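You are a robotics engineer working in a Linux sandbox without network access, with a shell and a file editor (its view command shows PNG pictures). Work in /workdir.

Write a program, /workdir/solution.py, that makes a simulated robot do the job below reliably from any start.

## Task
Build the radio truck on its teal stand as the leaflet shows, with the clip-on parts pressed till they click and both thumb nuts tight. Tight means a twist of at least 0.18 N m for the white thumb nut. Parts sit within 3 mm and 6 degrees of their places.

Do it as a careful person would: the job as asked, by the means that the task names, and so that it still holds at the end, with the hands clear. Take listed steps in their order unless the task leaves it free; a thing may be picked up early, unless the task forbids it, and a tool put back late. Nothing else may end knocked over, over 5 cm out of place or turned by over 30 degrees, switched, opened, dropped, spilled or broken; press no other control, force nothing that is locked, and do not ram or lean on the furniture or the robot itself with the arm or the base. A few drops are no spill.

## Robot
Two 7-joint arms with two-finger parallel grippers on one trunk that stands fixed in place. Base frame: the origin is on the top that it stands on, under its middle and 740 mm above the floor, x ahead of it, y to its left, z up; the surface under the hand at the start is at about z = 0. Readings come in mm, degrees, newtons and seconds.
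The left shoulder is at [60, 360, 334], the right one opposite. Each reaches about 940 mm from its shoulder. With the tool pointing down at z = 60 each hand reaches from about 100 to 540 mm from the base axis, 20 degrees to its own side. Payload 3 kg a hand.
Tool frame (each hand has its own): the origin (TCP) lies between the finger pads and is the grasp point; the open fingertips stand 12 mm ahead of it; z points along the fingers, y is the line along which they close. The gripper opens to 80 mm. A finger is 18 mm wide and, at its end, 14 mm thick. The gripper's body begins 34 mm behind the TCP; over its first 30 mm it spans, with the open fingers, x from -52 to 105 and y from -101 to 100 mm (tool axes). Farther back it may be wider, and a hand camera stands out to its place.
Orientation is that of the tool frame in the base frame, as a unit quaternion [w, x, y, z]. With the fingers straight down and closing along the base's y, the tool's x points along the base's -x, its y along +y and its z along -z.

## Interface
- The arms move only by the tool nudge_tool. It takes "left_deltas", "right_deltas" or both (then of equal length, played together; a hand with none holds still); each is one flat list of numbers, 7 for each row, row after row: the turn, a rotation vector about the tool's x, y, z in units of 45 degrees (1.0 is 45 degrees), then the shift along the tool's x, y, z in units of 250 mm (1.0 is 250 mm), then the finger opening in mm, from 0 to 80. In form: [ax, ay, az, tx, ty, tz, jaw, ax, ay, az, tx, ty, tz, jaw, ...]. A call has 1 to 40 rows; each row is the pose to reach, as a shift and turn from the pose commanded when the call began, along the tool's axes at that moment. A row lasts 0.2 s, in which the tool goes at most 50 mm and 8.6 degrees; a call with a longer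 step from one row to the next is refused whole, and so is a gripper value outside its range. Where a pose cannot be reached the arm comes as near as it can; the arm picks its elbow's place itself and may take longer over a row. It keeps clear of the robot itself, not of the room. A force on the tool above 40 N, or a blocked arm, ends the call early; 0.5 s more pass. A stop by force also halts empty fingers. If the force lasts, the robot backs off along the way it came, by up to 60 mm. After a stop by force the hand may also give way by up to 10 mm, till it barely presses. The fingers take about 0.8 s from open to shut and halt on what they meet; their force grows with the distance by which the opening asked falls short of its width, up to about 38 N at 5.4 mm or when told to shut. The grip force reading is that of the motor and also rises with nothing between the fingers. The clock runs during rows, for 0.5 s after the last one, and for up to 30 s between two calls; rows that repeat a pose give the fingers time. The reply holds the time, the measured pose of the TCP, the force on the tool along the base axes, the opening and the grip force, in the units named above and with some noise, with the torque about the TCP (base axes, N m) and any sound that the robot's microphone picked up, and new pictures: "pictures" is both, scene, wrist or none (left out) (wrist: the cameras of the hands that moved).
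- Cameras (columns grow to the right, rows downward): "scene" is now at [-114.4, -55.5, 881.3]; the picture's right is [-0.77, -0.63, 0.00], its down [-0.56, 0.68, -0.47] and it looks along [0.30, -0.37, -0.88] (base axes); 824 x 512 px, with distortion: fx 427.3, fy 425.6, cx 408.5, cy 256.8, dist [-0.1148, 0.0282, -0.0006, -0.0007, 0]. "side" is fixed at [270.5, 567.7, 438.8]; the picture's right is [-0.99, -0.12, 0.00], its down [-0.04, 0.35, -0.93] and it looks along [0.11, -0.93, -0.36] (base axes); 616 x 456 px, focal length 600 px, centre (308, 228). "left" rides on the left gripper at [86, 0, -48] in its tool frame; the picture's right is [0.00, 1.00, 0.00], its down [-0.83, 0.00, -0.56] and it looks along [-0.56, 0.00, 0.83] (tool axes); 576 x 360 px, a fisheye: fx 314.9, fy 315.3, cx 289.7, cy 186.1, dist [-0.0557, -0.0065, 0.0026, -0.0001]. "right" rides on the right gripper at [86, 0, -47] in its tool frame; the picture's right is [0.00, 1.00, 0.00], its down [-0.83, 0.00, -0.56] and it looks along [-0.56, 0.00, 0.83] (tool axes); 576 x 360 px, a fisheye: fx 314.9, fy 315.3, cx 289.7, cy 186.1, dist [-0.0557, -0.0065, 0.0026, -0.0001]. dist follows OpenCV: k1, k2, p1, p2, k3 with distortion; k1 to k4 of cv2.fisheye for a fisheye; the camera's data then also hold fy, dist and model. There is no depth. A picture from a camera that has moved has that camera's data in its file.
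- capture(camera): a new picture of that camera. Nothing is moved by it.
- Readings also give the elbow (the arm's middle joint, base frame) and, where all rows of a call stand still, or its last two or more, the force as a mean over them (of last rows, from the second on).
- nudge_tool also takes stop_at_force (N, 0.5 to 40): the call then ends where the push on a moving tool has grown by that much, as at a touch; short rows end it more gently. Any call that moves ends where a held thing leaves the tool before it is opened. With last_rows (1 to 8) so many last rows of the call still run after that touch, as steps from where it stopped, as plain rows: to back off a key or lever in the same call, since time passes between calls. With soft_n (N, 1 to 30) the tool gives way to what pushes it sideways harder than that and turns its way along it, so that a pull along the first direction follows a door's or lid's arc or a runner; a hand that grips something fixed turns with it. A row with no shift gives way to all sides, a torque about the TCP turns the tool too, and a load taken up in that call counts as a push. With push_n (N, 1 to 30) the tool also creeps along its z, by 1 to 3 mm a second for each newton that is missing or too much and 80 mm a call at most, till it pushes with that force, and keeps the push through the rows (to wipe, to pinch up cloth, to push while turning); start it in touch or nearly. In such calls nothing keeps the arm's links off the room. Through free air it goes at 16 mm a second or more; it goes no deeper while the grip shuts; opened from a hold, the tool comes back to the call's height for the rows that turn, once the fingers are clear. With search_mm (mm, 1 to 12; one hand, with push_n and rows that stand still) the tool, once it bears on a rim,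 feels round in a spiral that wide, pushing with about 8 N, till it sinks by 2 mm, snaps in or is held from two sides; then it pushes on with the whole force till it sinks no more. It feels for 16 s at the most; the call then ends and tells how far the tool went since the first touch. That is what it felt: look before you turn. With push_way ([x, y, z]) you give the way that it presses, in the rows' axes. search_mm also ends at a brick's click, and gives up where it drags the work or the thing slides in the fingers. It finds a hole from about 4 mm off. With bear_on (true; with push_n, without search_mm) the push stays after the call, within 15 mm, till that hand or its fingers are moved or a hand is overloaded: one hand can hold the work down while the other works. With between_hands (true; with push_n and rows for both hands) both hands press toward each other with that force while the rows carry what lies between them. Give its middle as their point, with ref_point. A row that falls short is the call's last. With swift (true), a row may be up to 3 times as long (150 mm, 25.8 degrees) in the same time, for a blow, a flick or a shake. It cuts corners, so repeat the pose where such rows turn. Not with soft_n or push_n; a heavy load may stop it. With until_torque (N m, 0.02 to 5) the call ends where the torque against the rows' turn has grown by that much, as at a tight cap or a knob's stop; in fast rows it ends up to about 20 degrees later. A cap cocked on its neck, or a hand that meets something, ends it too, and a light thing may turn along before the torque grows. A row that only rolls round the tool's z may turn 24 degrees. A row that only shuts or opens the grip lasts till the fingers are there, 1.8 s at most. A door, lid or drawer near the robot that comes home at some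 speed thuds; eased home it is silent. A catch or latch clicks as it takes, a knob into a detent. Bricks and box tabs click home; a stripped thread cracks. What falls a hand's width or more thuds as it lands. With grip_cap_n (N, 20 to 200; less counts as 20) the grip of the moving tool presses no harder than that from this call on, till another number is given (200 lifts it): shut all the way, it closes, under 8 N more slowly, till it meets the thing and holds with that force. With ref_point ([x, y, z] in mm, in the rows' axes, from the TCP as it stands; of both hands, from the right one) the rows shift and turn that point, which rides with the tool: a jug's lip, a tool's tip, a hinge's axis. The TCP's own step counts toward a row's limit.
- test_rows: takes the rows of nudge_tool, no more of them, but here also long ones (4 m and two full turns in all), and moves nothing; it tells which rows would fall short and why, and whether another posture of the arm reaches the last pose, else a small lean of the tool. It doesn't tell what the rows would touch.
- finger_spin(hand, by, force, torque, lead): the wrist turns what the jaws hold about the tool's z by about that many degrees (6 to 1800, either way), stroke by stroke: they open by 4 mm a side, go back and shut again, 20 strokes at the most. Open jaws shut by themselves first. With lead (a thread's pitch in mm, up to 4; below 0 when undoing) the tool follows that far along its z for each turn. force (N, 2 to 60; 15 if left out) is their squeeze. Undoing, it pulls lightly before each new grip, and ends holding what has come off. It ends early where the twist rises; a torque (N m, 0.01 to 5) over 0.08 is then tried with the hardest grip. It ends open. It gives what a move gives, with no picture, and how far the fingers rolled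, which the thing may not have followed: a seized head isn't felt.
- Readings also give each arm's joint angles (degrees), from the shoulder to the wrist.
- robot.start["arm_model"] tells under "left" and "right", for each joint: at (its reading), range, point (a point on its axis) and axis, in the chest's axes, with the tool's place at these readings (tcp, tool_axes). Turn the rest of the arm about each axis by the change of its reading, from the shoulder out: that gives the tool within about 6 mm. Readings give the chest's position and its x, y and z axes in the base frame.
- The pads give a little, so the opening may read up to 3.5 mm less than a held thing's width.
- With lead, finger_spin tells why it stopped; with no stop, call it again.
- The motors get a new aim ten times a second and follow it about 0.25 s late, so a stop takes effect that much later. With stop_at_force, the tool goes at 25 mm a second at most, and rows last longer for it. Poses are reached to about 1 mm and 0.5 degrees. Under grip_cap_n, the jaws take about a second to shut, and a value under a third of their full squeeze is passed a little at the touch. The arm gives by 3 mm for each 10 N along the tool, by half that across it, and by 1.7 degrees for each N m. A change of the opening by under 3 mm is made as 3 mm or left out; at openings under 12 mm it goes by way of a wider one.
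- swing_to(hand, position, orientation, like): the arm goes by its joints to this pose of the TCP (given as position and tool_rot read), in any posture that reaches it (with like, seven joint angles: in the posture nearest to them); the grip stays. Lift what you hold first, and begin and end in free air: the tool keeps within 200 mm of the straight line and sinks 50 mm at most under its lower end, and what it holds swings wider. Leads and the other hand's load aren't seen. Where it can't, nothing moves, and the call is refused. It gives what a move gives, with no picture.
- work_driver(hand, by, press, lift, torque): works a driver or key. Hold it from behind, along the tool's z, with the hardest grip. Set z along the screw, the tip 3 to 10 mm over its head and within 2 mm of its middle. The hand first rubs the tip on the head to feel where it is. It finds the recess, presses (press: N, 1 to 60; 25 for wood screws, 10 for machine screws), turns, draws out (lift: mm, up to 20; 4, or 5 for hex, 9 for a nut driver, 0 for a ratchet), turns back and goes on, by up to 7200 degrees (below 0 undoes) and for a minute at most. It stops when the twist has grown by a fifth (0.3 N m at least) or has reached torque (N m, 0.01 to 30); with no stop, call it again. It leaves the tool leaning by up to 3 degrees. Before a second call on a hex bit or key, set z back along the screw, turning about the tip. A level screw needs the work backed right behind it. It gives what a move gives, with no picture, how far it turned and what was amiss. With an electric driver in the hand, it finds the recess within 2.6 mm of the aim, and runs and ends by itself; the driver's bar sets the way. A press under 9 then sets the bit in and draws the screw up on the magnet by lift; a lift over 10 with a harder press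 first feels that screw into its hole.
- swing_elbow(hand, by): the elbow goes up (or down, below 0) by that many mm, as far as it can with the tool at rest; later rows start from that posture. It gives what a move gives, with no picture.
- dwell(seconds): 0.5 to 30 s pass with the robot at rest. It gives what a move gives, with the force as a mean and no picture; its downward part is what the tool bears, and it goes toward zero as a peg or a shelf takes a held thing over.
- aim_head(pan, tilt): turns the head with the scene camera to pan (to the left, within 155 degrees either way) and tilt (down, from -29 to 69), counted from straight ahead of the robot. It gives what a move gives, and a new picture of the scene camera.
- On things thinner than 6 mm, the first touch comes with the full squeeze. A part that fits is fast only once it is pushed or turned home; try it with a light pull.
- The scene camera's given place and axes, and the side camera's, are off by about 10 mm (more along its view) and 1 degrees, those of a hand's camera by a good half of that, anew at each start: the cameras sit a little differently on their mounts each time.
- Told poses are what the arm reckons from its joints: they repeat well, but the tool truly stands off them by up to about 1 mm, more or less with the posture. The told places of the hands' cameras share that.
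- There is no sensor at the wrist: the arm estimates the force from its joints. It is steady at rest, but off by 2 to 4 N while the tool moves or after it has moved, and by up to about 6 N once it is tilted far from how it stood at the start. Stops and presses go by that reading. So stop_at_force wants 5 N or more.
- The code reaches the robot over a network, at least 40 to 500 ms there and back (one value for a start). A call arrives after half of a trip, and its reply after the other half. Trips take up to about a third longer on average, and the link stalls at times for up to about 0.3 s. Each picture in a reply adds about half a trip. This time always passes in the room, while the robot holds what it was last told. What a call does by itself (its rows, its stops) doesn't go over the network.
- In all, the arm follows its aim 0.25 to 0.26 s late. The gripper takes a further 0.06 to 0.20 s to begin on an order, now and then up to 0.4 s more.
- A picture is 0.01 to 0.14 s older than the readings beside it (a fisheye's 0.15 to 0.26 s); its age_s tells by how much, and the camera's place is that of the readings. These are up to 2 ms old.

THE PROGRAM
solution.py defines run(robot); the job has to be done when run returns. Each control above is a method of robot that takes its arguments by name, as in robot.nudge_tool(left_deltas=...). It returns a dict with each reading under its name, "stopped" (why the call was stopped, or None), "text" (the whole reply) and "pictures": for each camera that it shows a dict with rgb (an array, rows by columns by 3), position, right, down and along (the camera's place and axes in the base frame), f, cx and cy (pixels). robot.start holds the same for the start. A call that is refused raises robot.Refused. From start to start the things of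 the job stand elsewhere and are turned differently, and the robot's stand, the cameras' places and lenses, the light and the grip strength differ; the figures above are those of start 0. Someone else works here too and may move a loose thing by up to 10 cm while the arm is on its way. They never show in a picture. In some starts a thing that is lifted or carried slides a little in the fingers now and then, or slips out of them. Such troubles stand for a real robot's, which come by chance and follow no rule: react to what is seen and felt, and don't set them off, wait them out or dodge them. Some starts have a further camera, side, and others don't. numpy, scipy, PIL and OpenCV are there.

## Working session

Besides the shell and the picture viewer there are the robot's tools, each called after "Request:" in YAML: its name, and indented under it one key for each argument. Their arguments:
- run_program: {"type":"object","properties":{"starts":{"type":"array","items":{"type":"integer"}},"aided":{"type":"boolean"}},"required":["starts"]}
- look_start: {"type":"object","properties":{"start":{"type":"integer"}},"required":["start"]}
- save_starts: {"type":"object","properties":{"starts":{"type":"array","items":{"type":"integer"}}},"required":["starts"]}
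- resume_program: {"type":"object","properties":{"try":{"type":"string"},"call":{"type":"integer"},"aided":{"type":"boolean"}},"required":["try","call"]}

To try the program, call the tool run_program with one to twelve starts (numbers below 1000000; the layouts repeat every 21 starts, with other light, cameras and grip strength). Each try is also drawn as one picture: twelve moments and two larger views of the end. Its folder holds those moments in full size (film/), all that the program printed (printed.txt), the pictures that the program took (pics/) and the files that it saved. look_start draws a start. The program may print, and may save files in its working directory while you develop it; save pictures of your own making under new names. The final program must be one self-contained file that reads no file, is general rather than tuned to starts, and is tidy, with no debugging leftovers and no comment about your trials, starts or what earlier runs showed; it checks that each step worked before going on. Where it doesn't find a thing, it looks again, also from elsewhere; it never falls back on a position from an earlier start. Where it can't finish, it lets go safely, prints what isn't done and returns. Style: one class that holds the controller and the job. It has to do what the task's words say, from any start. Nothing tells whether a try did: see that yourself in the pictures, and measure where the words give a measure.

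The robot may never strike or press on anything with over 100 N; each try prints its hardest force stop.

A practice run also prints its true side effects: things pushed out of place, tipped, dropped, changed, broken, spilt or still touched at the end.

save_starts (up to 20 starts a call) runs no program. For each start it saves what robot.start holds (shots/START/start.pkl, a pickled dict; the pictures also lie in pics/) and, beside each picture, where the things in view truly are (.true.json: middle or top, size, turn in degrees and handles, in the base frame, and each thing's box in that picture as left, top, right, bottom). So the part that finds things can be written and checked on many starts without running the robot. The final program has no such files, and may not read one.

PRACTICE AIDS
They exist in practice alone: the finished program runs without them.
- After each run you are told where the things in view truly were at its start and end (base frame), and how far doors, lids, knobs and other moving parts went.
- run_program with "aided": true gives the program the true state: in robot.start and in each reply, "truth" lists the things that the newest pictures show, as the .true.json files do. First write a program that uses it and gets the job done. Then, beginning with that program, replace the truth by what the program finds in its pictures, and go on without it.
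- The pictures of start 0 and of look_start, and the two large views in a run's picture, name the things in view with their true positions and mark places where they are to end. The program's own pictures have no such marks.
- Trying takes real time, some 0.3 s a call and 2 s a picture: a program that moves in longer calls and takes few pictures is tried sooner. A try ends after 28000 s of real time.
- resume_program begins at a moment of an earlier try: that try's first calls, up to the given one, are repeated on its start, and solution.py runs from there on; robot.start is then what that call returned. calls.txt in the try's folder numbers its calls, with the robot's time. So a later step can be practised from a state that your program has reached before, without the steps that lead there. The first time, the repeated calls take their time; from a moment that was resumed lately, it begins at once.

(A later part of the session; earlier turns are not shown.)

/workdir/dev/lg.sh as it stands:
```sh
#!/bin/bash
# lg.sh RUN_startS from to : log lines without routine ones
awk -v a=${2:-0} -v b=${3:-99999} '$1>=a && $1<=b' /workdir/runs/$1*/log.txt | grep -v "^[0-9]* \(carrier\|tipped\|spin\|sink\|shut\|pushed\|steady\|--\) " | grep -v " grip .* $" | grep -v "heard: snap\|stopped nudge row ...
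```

```bash
cd /workdir; echo "=== 127"; W=140 dev/lg.sh 076_start127 | grep -v " mount \| gears \| clear \| same .* 0\.[3-9][0-9] $\| same .* 1\(\.[0-9]*\)\? $\| pecks \[[-0-9. ]\{1,5\}\]" | awk '$1>=900' | tail -50; echo "=== 132";  W=140 dev/lg.sh 076_start132 | grep -v " mount \| gears \| clear \| same .* 0\.[3-9][0-9] $\| same .* 1\(\.[0-9]*\)\? $\| pecks \[[-0-9. ]\{1,5\}\]" | awk '$1>=560' | head -120
```

```text
=== 127
1056   SLIP  []
1081 found beacon 1.27 [433.4 -41.0 7.8] [-0.0 0.0 1.0]
1081 seek beacon 10 []
1081 == beacon right 1.01 [-4 0 17 -37 0 176] 8.00 4.00 [24 24]
1102 == beacon right 1.06 [-4 0 17 -37 0 176] 8.00 4.00 [24 24]
1140 pecks [2.8 2.5 2.9 2.6 2.9 2.9 2.7 2.6 3.0 3.0 2.9 2.6 2.5 2.4 2.6 3.0 2.9 2.5 2.4 2.3] at [3.1 2.7 0.0]
1169 pecks [1.8 1.9 2.1 1.7 1.9 2.0 1.9 1.7 2.0 1.8 1.4 1.6 1.3 1.3 1.4 1.7 1.5 1.6 1.3 1.0 1.8] at [0.2 0.4 -0.0]
1176 SLID [-2.3 -2.0 4.5]
1198 pecks [0.7 0.4 0.8 1.2 0.3 0.9 0.1 0.2 0.6 0.9 0.4 0.6 0.5 0.8 0.8 0.7 0.9 0.5 0.8 0.5 0.8] at [0.5 0.7 0.0]
1205 put back
1213 == beacon left 1.05 [4 0 17 0 24 0] 8.00 4.00 [24 24]
1252 pecks [4.7 4.3 4.6 4.5 4.7 4.7 4.6 4.5 4.5 4.3 4.4 4.5 4.4 4.7 4.7 4.3 4.1 4.4 4.5 4.5 4.4] at [-0.0 0.7 -0.0]
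1279 pecks [4.3 4.6 4.5 4.5 4.6 4.4 4.5 4.4 4.5 4.2 4.4 4.4 4.6 4.4 4.2 4.2 3.9 4.4 4.4 4.3 4.4] at [-0.2 0.8 -0.0]
1306 pecks [4.3 4.4 4.4 4.5 4.4 4.5 4.3 4.5 4.3 4.0 4.2 4.5 4.4 4.4 4.4 4.0 4.1 4.4 4.3 4.3 4.3] at [0.0 1.2 0.0]
1311 put back
1320 == beacon right 1.06 [4 0 17 0 24 0] 8.00 4.00 [24 24]
1321   short left [477.4 361.2 908.0] [-2.1 1.2 1.9] 0.34 [4 -15 -2 59 -1 90 0] []
1359 pecks [3.3 3.0 3.0 3.0 3.1 3.1 3.1 2.9 3.0 3.0 3.1 3.0 2.6 2.5 3.1 3.0 3.1 3.1 2.7 1.9] at [3.1 2.3 0.0]
1387 pecks [1.4 1.2 1.7 1.2 1.5 1.3 1.6 1.1 1.3 1.6 1.7 1.3 0.4 1.2 1.3 1.6 1.5 1.3 1.2 0.2] at [3.0 2.0 0.0]
1415 pecks [1.3 1.0 1.0 0.9 1.0 0.9 1.2 0.5 1.1 1.2 1.0 0.9 0.4 0.4 0.9 1.1 1.1 1.0 0.5 0.2 1.0] at [0.5 0.2 -0.0]
1422 SLID [0.7 -1.7 -1.5]
1422 put back
1431 == beacon left 1.07 [-4 0 17 -37 0 176] 8.00 4.00 [24 24]
1470 pecks [4.3 4.1 4.2 3.9 4.1 4.2 4.4 4.5 4.3 4.5 4.2 4.3 4.4 4.3 4.5 4.2 4.2 4.4 4.5 4.4 4.5] at [1.0 0.7 0.0]
1497 pecks [4.4 4.5 4.4 4.4 4.3 4.3 4.2 4.6 4.4 4.4 4.2 4.6 4.2 4.3 4.4 4.3 4.1 4.1 4.3 4.3 4.3] at [0.1 1.2 -0.1]
1524 pecks [4.6 4.4 4.4 4.5 4.3 4.4 4.4 4.3 4.5 4.3 4.3 4.2 4.3 4.1 4.3 4.2 3.9 4.3 4.2 4.3 4.3] at [0.6 0.8 -0.1]
1529 put back
1538 == beacon left 1.25 [-4 0 17 -37 0 176] 8.00 4.00 [24 24]
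1557 pecks [3.59 1.29] at [0.9 2.5 0.3]
1569 pecks [1.6 0.7 2.2 0.1] at [1.0 2.3 -0.0]
1585 pecks [1.5 0.4 2.0 0.7 1.8 1.7 0.9 2.2 0.2] at [0.9 2.5 -0.1]
1591 put back
1600 == beacon right 1.75 [1 0 18 0 32 0] 8.00 4.00 [32 32]
1620 pecks [3.01 0.81] at [0.6 2.2 0.0]
1629 pecks [2.41 0.71] at [0.3 2.4 -0.2]
1638 pecks [2.61 0.81] at [0.3 2.4 0.1]
1644 put back
1653 == beacon right 1.59 [-1 0 18 -50 0 173] 8.00 4.00 [32 32]
1655 replan [7.62 0.11]
1655 == beacon right 1.83 [5 0 16 0 32 0] 8.00 4.00 [32 32]
1681 pecks [4.7 3.8 4.7 4.8 4.8 4.5 4.8 4.1 3.4] at [-1.6 3.5 -0.1]
1703 pecks [3.8 3.4 4.3 3.8 3.8 3.7 4.1 3.5 3.3 4.0 4.5 4.0 3.3 2.7] at [1.1 3.0 0.2]
1723 pecks [3.4 2.7 3.3 3.4 3.3 3.2 3.6 3.0 2.5 3.4 4.0 2.6] at [-1.2 2.7 0.2]
1730 put back
1739 shift beacon right 1.97 0.17 [415.00 -233.49]
1743 replan [4.06 0.37]
1743 shift beacon right 2.85 0.17 [415.00 -233.49]
1761 == beacon left 0.17 [0 0 15 0 0 0] 8.00 4.00 [0 0]
1784 == beacon right 0.17 [0 0 15 0 0 0] 8.00 4.00 [0 0]
1789 place beacon 0.47 [-3.8 -1.8 -0.0 -0.0 -0.0 0.0] 1
=== 132
586 pecks [0.1 -0.0 0.3 0.3 -0.0 0.3 0.2 -0.2 0.7 0.3 0.4 -0.0 0.2 -0.0 -0.1 0.5 0.4 0.1 -0.0 0.6 -0.3] at [-0.5 0.5 0.0]
596 put back
605 == bull bar right 4.86 [12 0 13 0 64 0] 8.00 4.00 [25 64]
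607 place bull bar 0.42 [-0.1 -0.1 38.5 -179.9 0.1 -0.4] 1
629 found bull bar 0.90 [382.3 -485.9 5.5] [0.8 0.0 -0.5]
629 seek bull bar 11 []
629 shift bull bar right 0.75 7.85 [375.90 -15.50]
647 shift bull bar right 0.24 7.56 [375.90 -15.50]
651 place bull bar 0.46 [0.5 0.1 0.6 0.3 0.0 -0.2] 2
663 shift bull bar right 0.24 7.56 [375.90 -15.50]
665 place bull bar 0.49 [-0.3 -1.4 -0.5 0.1 -0.0 -0.1] 1
692 found bull bar 1.15 [384.2 -1.0 4.6] [0.8 0.0 -0.5]
692 seek bull bar 12 []
692 shift bull bar right 0.24 7.61 [375.90 -15.50]
699 place bull bar 0.50 [0.2 -0.0 -0.1 0.0 -0.0 0.0] 7
711 shift bull bar right 0.24 7.56 [375.90 -15.50]
715 place bull bar 0.45 [0.2 0.4 0.1 -0.5 0.1 0.3] 2
727 shift bull bar right 0.24 7.56 [375.90 -15.50]
731 place bull bar 0.41 [0.6 -0.3 0.8 -0.2 -0.0 0.1] 2
743 no plan bull bar [375.9 -15.5 11.1] [0.8 0.0 -0.5]
754 shift bull bar right 0.24 7.56 [375.90 -15.50]
761 place bull bar 0.48 [0.4 -0.1 -0.2 -0.1 -0.0 0.0] 6
773 shift bull bar right 0.24 7.56 [375.90 -15.50]
777 place bull bar 0.45 [0.2 -0.1 -0.0 -0.3 -0.0 0.2] 2
789 shift bull bar right 0.24 7.56 [375.90 -15.50]
793 place bull bar 0.46 [0.3 -0.5 0.6 -0.1 0.1 0.1] 2
805 shift bull bar right 0.24 7.56 [375.90 -15.50]
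809 place bull bar 0.45 [0.2 -0.7 -0.1 -0.3 0.0 0.2] 2
821 shift bull bar right 0.24 7.56 [375.90 -15.50]
825 place bull bar 0.45 [0.3 0.2 0.2 0.5 0.1 -0.3] 2
837 shift bull bar right 0.24 7.56 [375.90 -15.50]
841 place bull bar 0.47 [0.2 0.0 1.0 0.0 0.1 -0.0] 2
853 no plan bull bar [375.9 -15.5 11.1] [0.8 0.0 -0.5]
864 review nut 0.48
864 shift bull bar right 0.24 7.61 [375.90 -15.50]
882 shift bull bar right 0.24 7.56 [375.90 -15.50]
886 place bull bar 0.47 [0.4 0.4 0.8 -0.1 0.1 0.0] 2
898 shift bull bar right 0.24 7.56 [375.90 -15.50]
902 place bull bar 0.48 [0.1 0.3 -0.0 -0.1 0.1 0.0] 2
914 shift bull bar right 0.24 7.56 [375.90 -15.50]
918 place bull bar 0.49 [0.1 0.0 0.1 -0.2 0.1 0.1] 2
930 shift bull bar right 0.24 7.56 [375.90 -15.50]
934 place bull bar 0.44 [0.2 0.4 0.0 0.1 0.0 -0.1] 2
946 shift bull bar right 0.24 7.56 [375.90 -15.50]
950 place bull bar 0.50 [0.1 -0.3 -0.0 -0.1 -0.0 0.1] 2
962 no plan bull bar [375.9 -15.5 11.1] [0.8 0.0 -0.5]
973 review nut 0.49
973 shift bull bar right 0.24 7.56 [375.90 -15.50]
992 shift bull bar right 0.24 7.56 [375.90 -15.50]
996 place bull bar 0.48 [0.2 0.0 0.1 0.5 0.1 -0.3] 2
1008 shift bull bar right 0.24 7.56 [375.90 -15.50]
1012 place bull bar 0.45 [-0.0 -0.2 0.2 0.2 0.1 -0.1] 2
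1024 shift bull bar right 0.24 7.56 [375.90 -15.50]
1040 shift bull bar right 0.24 7.56 [375.90 -15.50]
1044 place bull bar 0.44 [0.4 0.1 0.7 0.3 0.1 -0.2] 2
1056 shift bull bar right 0.24 7.56 [375.90 -15.50]
1060 place bull bar 0.46 [0.2 0.2 0.0 -0.3 0.0 0.2] 2
1072 no plan bull bar [375.9 -15.5 11.1] [0.8 0.0 -0.5]
1084 review nut 0.46
1084 shift bull bar right 0.24 7.56 [375.90 -15.50]
1090 place bull bar 0.48 [1.0 -0.5 0.1 -0.8 -0.1 0.6] 6
1102 shift bull bar right 0.24 7.56 [375.90 -15.50]
1106 place bull bar 0.48 [0.5 -0.5 0.4 0.5 0.0 -0.3] 2
1118 shift bull bar right 0.24 7.56 [375.90 -15.50]
1122 place bull bar 0.44 [0.4 -0.3 0.2 0.7 0.0 -0.5] 2
1134 shift bull bar right 0.24 7.56 [375.90 -15.50]
1138 place bull bar 0.47 [0.3 0.1 0.0 0.1 0.1 -0.0] 2
1150 shift bull bar right 0.24 7.56 [375.90 -15.50]
1154 place bull bar 0.44 [0.1 0.3 0.2 0.4 0.0 -0.3] 2
1166 shift bull bar right 0.24 7.56 [375.90 -15.50]
1170 place bull bar 0.47 [0.2 0.4 -0.0 -0.7 -0.0 0.4] 2
1182 no plan bull bar [375.9 -15.5 11.1] [0.8 0.0 -0.5]
1193 review nut 0.48
1193 shift bull bar right 0.24 7.61 [375.90 -15.50]
1212 shift bull bar right 0.24 7.56 [375.90 -15.50]
1216 place bull bar 0.45 [0.1 0.0 -0.1 -0.1 0.0 0.1] 2
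1228 shift bull bar right 0.24 7.56 [375.90 -15.50]
1232 place bull bar 0.43 [0.2 0.1 -0.1 -0.2 0.0 0.1] 2
1244 shift bull bar right 0.24 7.56 [375.90 -15.50]
1248 place bull bar 0.46 [0.1 0.1 0.2 -0.3 0.0 0.2] 2
1260 shift bull bar right 0.24 7.56 [375.90 -15.50]
1264 place bull bar 0.46 [0.1 -0.2 0.1 -0.3 0.0 0.2] 2
1276 shift bull bar right 0.24 7.56 [375.90 -15.50]
1280 place bull bar 0.44 [0.1 0.2 0.0 -0.3 0.0 0.2] 2
1292 no plan bull bar [375.9 -15.5 11.1] [0.8 0.0 -0.5]
1303 shift bull bar right 0.24 7.61 [375.90 -15.50]
1310 place bull bar 0.49 [0.6 -0.1 -0.2 0.1 -0.1 -0.0] 6
1322 shift bull bar right 0.24 7.56 [375.90 -15.50]
1324 place bull bar 0.50 [0.7 -1.1 0.9 -0.3 -0.0 0.2] 1
1326 place bull bar 0.49 [0.0 0.4 0.1 0.1 0.0 -0.0] 2
1338 shift bull bar right 0.24 7.56 [375.90 -15.50]
1342 place bull bar 0.48 [-0.1 0.1 0.1 0.0 0.1 -0.0] 2
1354 shift bull bar right 0.24 7.56 [375.90 -15.50]
1358 place bull bar 0.47 [0.4 -0.7 0.6 -1.3 0.0 0.8] 2
1370 shift bull bar right 0.24 7.56 [375.90 -15.50]
1374 place bull bar 0.46 [0.3 0.5 0.1 0.6 0.0 -0.4] 2
1386 shift bull bar right 0.24 7.56 [375.90 -15.50]
1390 place bull bar 0.50 [0.1 0.1 0.2 -0.7 0.1 0.4] 2
1402 no plan bull bar [375.9 -15.5 11.1] [0.8 0.0 -0.5]
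1413 review nut 0.46
1413 shift bull bar right 0.24 7.56 [375.90 -15.50]
1420 place bull bar 0.48 [0.7 -0.3 -0.3 -0.2 -0.1 0.3] 6
1432 shift bull bar right 0.24 7.56 [375.90 -15.50]
1434 place bull bar 0.50 [0.7 -0.7 0.9 0.0 0.0 0.0] 1
1436 place bull bar 0.48 [0.1 0.2 -0.1 0.1 0.1 -0.1] 2
1448 shift bull bar right 0.24 7.56 [375.90 -15.50]
1452 place bull bar 0.47 [0.2 -0.1 -0.1 -0.2 -0.0 0.1] 2
1464 shift bull bar right 0.24 7.56 [375.90 -15.50]
1468 place bull bar 0.44 [0.4 -0.0 0.5 -1.3 0.1 0.8] 2
1480 shift bull bar right 0.24 7.56 [375.90 -15.50]
1484 place bull bar 0.48 [-0.0 0.1 0.1 0.1 0.1 -0.1] 2
1496 shift bull bar right 0.24 7.56 [375.90 -15.50]
1500 place bull bar 0.48 [-0.1 0.3 0.3 0.2 0.1 -0.2] 2
1512 no plan bull bar [375.9 -15.5 11.1] [0.8 0.0 -0.5]
1523 shift bull bar right 0.24 7.56 [375.90 -15.50]
1529 place bull bar 0.45 [0.4 -0.1 -0.0 -0.0 -0.0 -0.0] 6
1541 shift bull bar right 0.24 7.56 [375.90 -15.50]
1545 place bull bar 0.47 [0.2 0.6 -0.2 -0.0 0.1 0.0] 2
1557 shift bull bar right 0.24 7.56 [375.90 -15.50]
1561 place bull bar 0.46 [0.1 0.4 -0.0 0.1 0.1 -0.1] 2
```

```bash
cd /workdir; grep -n -B8 -A8 "40 N\|above" runs/076_start124/log.txt | cut -c1-170 | head -50
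```

```text
148-459 shut 57.00 57.60 44.00 [0.1 0.4 -0.3 0.1 0.1 0.0]
149-465 same bumper 0.85 
150-465 carrier [0.6 -2.4 -0.3 -0.0 -0.1 -0.2] 0.47 169
151-467 carrier [1.0 -2.3 -0.3 -0.0 -0.0 -0.1] 0.54 310
152-469 carrier [1.2 -2.4 -0.5 -0.0 -0.0 -0.0] 0.56 424
153-470 steady 0.43
154-476 pecks [1.82] at [-0.4 0.5 -0.0]
155-477 pushed [0.0 0.1 -0.1] 13.60 [-0.0 -0.6 0.8] 14.40
156:478   stopped nudge row 6 (right hand): the force on the tool passed its limit at 40 N (the readings are [0.0 -1.3 -2.8] [-0.5 -2.2 2.2]
157-478    heard: snap
158-478 pushed [-0.3 0.3 -3.0] -2.80 [-0.0 -0.8 0.8] 2.20
159-484 clear 0 0 [-3.8 inf -3.5 inf -3.5 inf -3.1 inf -3.1 inf]
160-486 -- bull bar 1 689s
161-486 == bull bar right 2.65 [16 0 10 0 64 0] 8.00 4.00 [25 64]
162-493 place bull bar 0.67 [-0.3 -1.4 2.2 0.2 0.2 0.3] 1
163-495 shut 57.10 57.20 44.40 [-0.6 -0.3 0.2 0.0 0.1 0.0]
164-501 same bull bar 0.74 
```

```bash
cd /workdir; wc -l src/*.py; cat src/80_job.py
```

```text
   183 src/10_geo.py
   197 src/20_parts.py
   347 src/30_vision.py
   337 src/35_detect.py
   125 src/40_kin.py
   211 src/45_grip.py
   396 src/50_robot.py
   206 src/55_find.py
   234 src/60_plan.py
   151 src/70_handle.py
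   231 src/75_seat.py
   130 src/80_job.py
  2748 total

    # ------------------------------------------------------------ the job

    def shift_aside(self, part, better_than=np.inf, shunned=None):
        """Moves the part to a better spot, or else one that blocks it, or else drags it. Tells whether anything was tried."""
        plan, action = self.plan_shift(part, shunned), self.move
        if plan is None and better_than == np.inf:
            other = not shunned and self.blocker(part)
            if other and self.shift_aside(other, shunned=part):
                return True
            plan, action = self.plan_drag(part), self.drag
        elif plan and plan.after > better_than:
            return False
        if plan:
            self.note("shift", part.kind, plan.arm.name, plan.cost, *((plan.after, plan.rest[:2, 3]) if action == self.move else ()))
            self.attempt(action, part, plan)
        return bool(plan)

    def ready(self, part):
        """Shifts parts till this one can go straight to its seat, and gives the plan for that, or None."""
        for _ in range(6):
            if part.state != "loose":
                break
            plan = self.plan_fitting(part)
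            if (plan and plan.cost < 2.6) or not self.shift_aside(part, plan.cost - 0.8 if plan else np.inf):
                return plan
        return None

    def clear_site(self):
        """Moves away the parts that the truck would cover or hem in."""
        for part in sorted(self.parts[1:], key=lambda each: each.state == "loose" and -apply(each.frame, each.shape.corners)[:, 2].max()):
            for _ in range(4):
                if part.state != "loose" or self.truck_distance(part) > 110:
                    break
                plan = self.plan_fitting(part) if self.truck_distance(part) > (70 if part.kind == "aerial" else 12) else None
                if plan and plan.cost < 3:
                    break
                before = part.frame
                if not self.shift_aside(part, plan.cost - 0.8 if plan else np.inf) or (plan and apart(before, part.frame)[0] > 30):
                    break

    def choose_twin(self, part):
        """Of two like parts that are still to be fitted, makes the handier one the part."""
        twin = next((each for each in self.parts[part.step + 1:] if each.kind == part.kind), None)
        if twin and twin.state == part.state == "loose":
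            costs = []
            for _ in range(2):
                costs.append(sum(plan.cost if plan else 6 for plan in map(self.plan_fitting, (part, twin))))
                if len(costs) == 1 or costs[1] > costs[0]:
                    part.frame, part.views, twin.frame, twin.views = twin.frame, twin.views, part.frame, part.views

    def attempt(self, action, *arguments):
        """Carries an action out, and then looks for the parts that have slipped or gone missing on the way."""
        known = [part for part in self.parts if part.state != "lost"]
        try:
            action(*arguments)
        except InterruptedError as slip:
            print(slip)
        for part in known:
            if part.state == "lost":
                self.seek(part)

    def advance(self, part):
        """Does what is next for a part that is not yet home."""
        if part.state == "lost":
            return self.seek(part)
        if part.state == "fitted":
            return self.retighten(part) if part.kind == "nut" else self.thumb(part)
        self.choose_twin(part)
        plan = self.ready(part)
        if plan:
            self.note("==", part.kind, plan.arm.name, plan.cost, untwist(plan.hold @ inv(DOWN)).round().astype(int).tolist(),
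                      plan.gap, plan.slack, [int(np.degrees(np.arccos(-way.goal[2, 2]))) for way in (plan.pick, plan.place)])
            views, before = self.preview(part, plan), self.parts[:part.step]
            for each in before if part.kind == "body" and views and self.truck_distance(part) > 0 else ():
                if each.kind in AXLES + ("battery",):
                    self.inspect(each, views)
            if all(each.home for each in before) and self.take(part, plan):
                self.deliver(part, plan, views)
        elif part.state == "loose":
            self.note("no plan", part.kind, part.frame[:3, 3], part.frame[2, :3])
            views = self.look_closely(part)
            self.check_place(part, views)
            self.review(views)

    def assemble(self):
        """Fits the parts in the leaflet's order, till all are home or one has failed too often."""
        for part in iter(lambda: next((each for each in self.parts if not each.home), None), None):
            part.tries += 3 if part.state == "lost" else 1
            if part.tries > 12:
                break
            self.attempt(self.advance, part)
            if self.suspect:
                self.attempt(self.check_truck)
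            for each in self.parts:
                if each.state == "riding" and each.carrier.home:
                    each.state, each.frame = "fitted", self.seat_frame(each)

    def prepare(self):
        """Finds the parts and clears the site. Tells whether there is a stand to build on."""
        if not self.find_stand():
            return False
        self.take_stock()
        for part in self.parts:
            if part.state == "lost":
                self.seek(part)
        self.clear_site()
        return True

    def build(self):
        try:
            if self.prepare():
                self.assemble()
        except Exception as error:
            print(f"The work had to stop: {error!r}")
            self.note("CRASH", __import__("traceback").format_exc()[-1500:])
        self.finish()

    def finish(self):
        """Puts down what is still held, takes the hands clear and says what is not done."""
        for arm in self.arms:
            if arm.load:
                self.attempt(self.put_down, arm)
            self.park(arm)
        missing = [kind for step, (kind, _, _) in enumerate(STEPS) if step >= len(self.parts) or not self.parts[step].home]
        print("Not fitted: " + ", ".join(missing) if missing else "The truck is built.")


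def run(robot):
    TruckBuilder(robot).build()
```

```bash
cd /workdir; cat src/60_plan.py
```

```text
    # ------------------------------------------------------------ planning a move

    def approach(self, arm, frames, costs, load=None, neighbour=PARK, slant=np.zeros(2)):
        """The best way down to one of the tool frames: its index, cost, lowest posture and hovering posture; or None."""
        low, high = self.gauge(arm, None, True, neighbour), self.gauge(arm, load, False, neighbour)
        distances = norm((frames[:, :3, 3] - 207 * frames[:, :3, 2])[:, :2] - arm.chain.points[0, :2], axis=1)
        for failed, frame in self.failures:
            alike = (norm(frames[:, :3, 3] - frame[:3, 3], axis=1) < 25) & ((frames * frame)[:, :3, :3].sum((1, 2)) > 2.8)
            costs = costs + 2 * alike * (failed is arm)
        chosen = np.flatnonzero(np.isfinite(costs) & (distances < 850))
        chosen = chosen[np.argsort(costs[chosen] + strain(distances[chosen]))[:24]]
        if len(chosen) == 0:
            return None
        joints, extra = self.postures(arm, frames[chosen], low)
        extra += costs[chosen, None]
        for goal, style in np.argwhere(np.isfinite(extra))[np.argsort(extra[np.isfinite(extra)])[:8]]:
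            way = [shift(*rise * slant, rise) @ frames[chosen[goal]] for rise in range(15, 250, 15)]
            line, miss = follow(arm.chain, joints[goal, style], way)
            fine, (room, robot) = np.cumprod((miss < 0.5) & (np.minimum(*low(line)) > 6)), high(line)
            hovers = np.flatnonzero(fine * (room > 12) * (robot > min(5, robot[0] - 2)) * (np.arange(len(line)) > 2))
            if len(hovers):
                hover = line[hovers[(np.minimum(robot, 25) - np.arange(len(line)))[hovers].argmax()]]
                return Record(index=chosen[goal], goal=frames[chosen[goal]], cost=extra[goal, style], slant=slant,
                              posture=joints[goal, style], hover=hover)
        return None

    def slants(self, outline):
        """The ways by which to lift a part (mm aside for each mm up): straight up, and away from a fixture that is near.

        Straight up comes last where the fixture overhangs the part."""
        slants = np.vstack([(0, 0), 0.8 * spins("z", 12)[:, :2, 0]])
        rooms = np.array([depths(self.fixtures, np.c_[outline + 50 * slant, np.full(len(outline), 90)]).min() for slant in slants])
        aside = [slants[index] for index in np.argsort(-rooms)[:5] if rooms[0] < min(60, rooms[index])]
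        return aside + [slants[0]] if rooms[0] < 0 else [slants[0]] + aside

    def plan(self, part, starts, targets, things, lean=STEEPEST, arms=None):
        """The cheapest way for an arm to take the part from one of the starts to one of the targets, or None.

        starts and targets are each frames and their costs; at the target the tool leans by at most lean."""
        holds, best = self.holds[part.kind], None
        bounds = holds.costs + least_costs(holds, *starts, STEEPEST) + least_costs(holds, *targets, lean)
        if np.isinf(bounds.min()):
            return None
        middles = [(frames @ np.r_[part.shape.middle, 1])[:, :2] for frames in (starts[0], targets[0])]
        spans = [np.vstack([each - part.shape.radius, each + part.shape.radius]) for each in middles]
        there = make_relief(things, self.fixtures, spans[1])
        for slant in self.slants(apply(starts[0][0], part.shape.skin[::3])[:, :2]):
            around = make_relief(things + [(part.shape, starts[0][0])] * bool(slant.any()), self.fixtures, spans[0], slant)
            for bearing in dict.fromkeys(holds.bearings[np.argsort(bounds)[:np.isfinite(bounds).sum()]]):
                group = np.flatnonzero((holds.bearings == bearing) & np.isfinite(bounds))
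                if best and bounds[group].min() > best.cost - 0.4:
                    break
                taking, gaps = room_costs(around, starts[0][:, None] @ holds.frames[group], holds.widths[group], TAKING)
                taking += np.reshape(starts[1], (-1, 1))
                possible = np.isfinite(taking.min(0))
                group, taking, gaps = group[possible], taking[:, possible], gaps[:, possible]
                leaving, slacks = room_costs(there, targets[0][:, None] @ holds.frames[group], holds.widths[group], LEAVING, lean)
                leaving += np.reshape(targets[1], (-1, 1))
                costs = holds.costs[group] + taking.min(0) + leaving.min(0)
                chosen = next((i for i in np.argsort(costs) if np.isfinite(costs[i]) and hold_fits(holds, group[i])), None)
                for arm in arms or self.arms if chosen is not None and not (best and costs[chosen] > best.cost - 0.2) else ():
                    index, hold = group[chosen], holds.frames[group[chosen]]
                    pick = self.approach(arm, starts[0] @ hold, taking[:, chosen], (part.shape, inv(hold)), slant=slant)
                    place = pick and self.approach(arm, targets[0] @ hold, leaving[:, chosen], (part.shape, inv(hold)))
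                    if place and not (best and holds.costs[index] + pick.cost + place.cost > best.cost):
                        best = Record(arm=arm, cost=holds.costs[index] + pick.cost + place.cost, pick=pick, place=place,
                                      start=starts[0][pick.index], target=targets[0][place.index], hold=hold,
                                      width=holds.widths[index], gap=gaps[pick.index, chosen], slack=slacks[place.index, chosen])
            if best:
                break
        return best

    def seat_frame(self, part):
        carrier = part.carrier
        return (carrier.frame if carrier.state == "fitted" else self.seat_frame(carrier)) @ part.seat

    def things_then(self, part):
        """What else will stand about when the part's turn comes."""
        waiting = [each for each in self.parts[:part.step] if each.state != "fitted"]
        return self.things(part, *waiting) + [(each.shape, self.seat_frame(each)) for each in waiting]

    def plan_fitting(self, part, starts=None):
        """The plan that takes the part straight to its seat when its turn comes, from where it lies or from one of the starts."""
        symmetries, seat = part.shape.symmetries, self.seat_frame(part)
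        arms = [self.arms[int(seat[1, 3] < self.stand.frame[1, 3])]] if part.kind in OUTBOARD else self.arms
        lean = 2 if part.kind == "nut" else 66 if part.kind in CLIPPED else 26
        return self.plan(part, starts or (part.frame @ symmetries, 0), (seat @ symmetries, 0), self.things_then(part), lean, arms)

    def spot_costs(self, part, spots, turns):
        """For each spot of the table and each of the part's frames about it, how hemmed in it would lie there, and its room."""
        things = self.things(part) + [(each.shape, self.seat_frame(each)) for each in self.parts if each.state != "fitted"]
        relief = make_relief(things, self.fixtures, spots)
        low, tall = (cv2.distanceTransform((relief.heights < height).astype(np.uint8), cv2.DIST_L2, 3) for height in (2, 44))
        points = thinned_points(part.shape.skin, 8) @ turns[:, :3, :3].transpose(0, 2, 1) + turns[:, None, :3, 3]
        cells = (spots[:, None, None] + points[..., :2] - relief.low).astype(int)
        room = low[cells[..., 0], cells[..., 1]].min(2)
        costs = np.maximum(0, 1 - tall[tuple((spots - relief.low).astype(int).T)] / 125) + norm(spots - part.frame[:2, 3], axis=1) / 1500
        return costs[:, None] + 2 * np.maximum(0, 1 - room / (70 if points[..., 2].max() > 44 else 35)) ** 2, room

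    def free_spots(self, part, pose, shunned=None):
        """Frames at which the part could rest in this pose on the best free spots of the table, and their costs."""
        (x, y), turns = self.stand.frame[:2, 3], spins("z", 12) @ pose
        spots = np.mgrid[130:x + 170:15, max(self.wall + 80, y - 480):self.border - 30:15].reshape(2, -1).T
        costs, room = self.spot_costs(part, spots, turns)
        costs[room < 10] = np.inf
        if shunned:
            high = apply(pose, part.shape.corners)[:, 2].max() > 44
            costs[cdist(spots, apply(shunned.frame, shunned.shape.corners)[:, :2]).min(1) < (130 if high else 65)] = np.inf
        left, right = (strain(norm(spots - arm.chain.points[0, :2], axis=1)) for arm in self.arms)
        free, chosen = costs.min(1), []
        for strains in [left + right, left, left + right, right] * 3:
            if np.isfinite(free.min()):
                chosen.append((free + 2 * strains).argmin())
                free[norm(spots - spots[chosen[-1]], axis=1) < 60] = np.inf
        pairs = [(spot, yaw) for spot in chosen for yaw in range(12) if costs[spot, yaw] < costs[spot].min() + 1]
        return (np.reshape([shift(*spots[spot]) @ turns[yaw] for spot, yaw in pairs], (-1, 4, 4)),
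                np.array([costs[pair] for pair in pairs]))

    def plan_setting(self, part, starts, frames, costs, things):
        """The plan that sets the part down at one of the frames; one that is being turned over may be let go leaning,
        and if it has to turn very far also a finger's width above the table."""
        turns = leans(part.shape, starts[0], frames[0])
        turns, rises = zip(*[(each, 0) for each in turns] + [(turns[-1], 14)] * int(starts[0][0, 2, :3] @ frames[0, 2, :3] < -0.5))
        targets = np.concatenate([frames @ each for each in turns])
        targets[:, 2, 3] = np.repeat(rises, len(frames)) - (targets[:, 2, :3] @ part.shape.corners.T).min(1)
        extra = [apart(each, np.eye(4))[1] / 15 + rise / 4 for each, rise in zip(turns, rises)]
        plan = self.plan(part, starts, (targets, np.add.outer(extra, costs).ravel()), things)
        if plan:
            plan.rest = frames[plan.place.index % len(frames)]
        return plan

    def plan_shift(self, part, shunned=None):
        """A plan that puts the part on a free spot, turned if need be, from where its way is easier; or None.

        Its "after" is the cost of the move that would follow: to its seat, or else to a handier pose.
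        Without such a prospect a part is moved only if it is in the way, or has not just been put where it lies."""
        here, things = (part.frame @ part.shape.symmetries, 0), self.things(part)
        poses = [template.pose for template in part.shape.templates]
        now = max(range(len(poses)), key=lambda index: (here[0][:, 2, :3] @ poses[index][2, :3]).max())
        quarters = [index for index, pose in enumerate(poses)
                    if poses[now][2, 2] < -0.3 and abs(pose[2, 2]) < 0.3 and rests_firmly(part.shape, pose)]
        spots = {index: self.free_spots(part, poses[index], shunned) for index in {now, 0, *quarters}}

        def onward(starts, goal):
            if goal is None:
                return self.plan_fitting(part, starts)
            return self.plan_setting(part, starts, spots[goal][0][::2], spots[goal][1][::2] + 2, self.things_then(part))

        routes = [(now, None)] * (part.kind in UNSTEADY) + [(0, None), (now, None)]
        routes += [(index, goal) for index in [now] * (now != 0) + quarters for goal in (None, 0)] + [(now, index) for index in quarters]
        found = []
        for index, goal in dict.fromkeys(routes):
            frames, costs = spots[index]
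            for _ in range(4 if len(spots[goal or 0][0]) else 0):
                after = len(frames) and index == now and onward((frames, costs), goal)
                chosen = [after.pick.index] if after else np.arange(len(frames) * (index != now))
                plan = len(chosen) and self.plan_setting(part, here, frames[chosen], costs[chosen], things)
                if not (plan or after):
                    break
                after = after or onward((plan.rest[None], 0), goal)
                if plan and after:
                    plan.after = after.cost - costs[chosen[0]] * (index == now)
                    found.append((plan.cost + plan.after + 3 * (goal is not None), plan))
                    break
                rest = norm(frames[:, :2, 3] - (plan.rest if plan else frames[chosen[0]])[:2, 3], axis=1) > 40
                frames, costs = frames[rest], costs[rest]
            if found and found[-1][1].cost < 5:
                break
        if found:
            return min(found, key=lambda pair: pair[0])[1]
        plan = (shunned or part.views) and len(spots[now][0]) and self.plan_setting(part, here, *spots[now], things)
        if plan:
            plan.after = 20
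        return plan or None

    def blocker(self, part):
        """A loose part that leaves the hand too little room at this one, or None."""
        tree, gaps = cKDTree(apply(part.frame, part.shape.skin)[:, :2]), []
        others = [each for each in self.parts if each.state == "loose" and each is not part]
        for each in others:
            points = apply(each.frame, each.shape.skin)
            gaps.append((tree.query(points[:, :2])[0] / np.where(points[:, 2] > 42, 130, 45)).min())
        near, found = [others[index] for index in np.argsort(gaps) if gaps[index] < 1], None
        for each in near:
            each.state = "ignored"
            if self.plan_fitting(part) or self.plan_shift(part):
                found = each
                break
        for each in near:
            each.state = "loose"
        return found

    def fingerholds(self, part):
        """Ways to get some purchase on a part, the surest first: by pinching it anyhow, or by resting fingertips on it."""
        skin, centre = apply(part.frame, part.shape.skin), apply(part.frame, part.shape.centre)
        relief = make_relief(self.things(), self.fixtures, skin[:, :2])
        for frames, widths, levels in loose_holds(skin, centre, part.shape.radius):
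            costs, gaps = room_costs(relief, shift(z=3 * (levels is TOUCHING)) @ frames, widths, levels, skew=1)
            order = np.argsort(costs * self.dice.uniform(0.3, 1, len(costs)))[:min(240, np.isfinite(costs).sum())]
            for batch, arm in [(order[index:index + 24], arm) for index in range(0, len(order), 24) for arm in self.by_reach(centre)]:
                plan = self.approach(arm, frames[batch], costs[batch])
                if plan and plan.cost < 6 and self.route(arm, plan.hover, self.gauge(arm, neighbour=PARK)):
                    plan.arm, plan.opening, plan.pinches = arm, (widths + 2 * gaps)[batch[plan.index]], levels is TAKING
                    yield plan

    def plan_drag(self, part):
        """How a hand can draw a part that it can't pick up along the table to where it has more room; or None."""
        skin, centre = apply(part.frame, part.shape.skin), apply(part.frame, part.shape.centre) * [1, 1, 0]
        steps = spins("z", 24)[:, None, :3, 0] * np.arange(0, 153, 8)[:, None]
        frames, swept = np.array([[shift(*step) for step in line] for line in steps]), steps[:, :, None] + thinned_points(skin, 5)
        tree = cKDTree(np.vstack([apply(frame, shape.skin) for shape, frame in self.things(part)]))
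        gaps = np.minimum(tree.query(swept)[0], depths(self.fixtures, swept.reshape(-1, 3)).min(1).reshape(swept.shape[:3])).min(2)
        spots = (centre + steps)[..., :2].reshape(-1, 2)
        costs = self.spot_costs(part, spots, (shift(*-centre) @ part.frame)[None])[0].reshape(gaps.shape)
        relief, found = make_relief(self.things(part), self.fixtures, spots), []
        for plan in islice(self.fingerholds(part), 12):
            free = np.isfinite(room_costs(relief, frames @ plan.goal, plan.opening, TOUCHING, skew=1)[0]) & (gaps > min(gaps[0, 0] - 1, 5))
            measure = self.gauge(plan.arm, None, True, PARK)
            for line, fine in zip(frames, free):
                joints, miss = follow(plan.arm.chain, plan.posture, line @ plan.goal)
                fine &= (miss < 0.5) & (np.minimum(*measure(joints)) > 6)
            free[:, 0] = True
            gains = (costs[0, 0] - costs) * np.cumprod(free, 1)
            plan.step = frames.reshape(-1, 4, 4)[gains.argmax()]
            found += [(plan.cost / 4 - gains.max(), plan)] * bool(gains.max() > 0.08)
            if len(found) == 4:
                break
        return min(found, key=lambda pair: pair[0])[1] if found else None

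    def truck_distance(self, part):
        """How far the part lies from the outline of the finished truck."""
        points = abs(apply(inv(self.stand.frame) @ part.frame, part.shape.skin)[:, :2]) - [128, 54]
        return norm(np.maximum(points, 0), axis=1).min()
```

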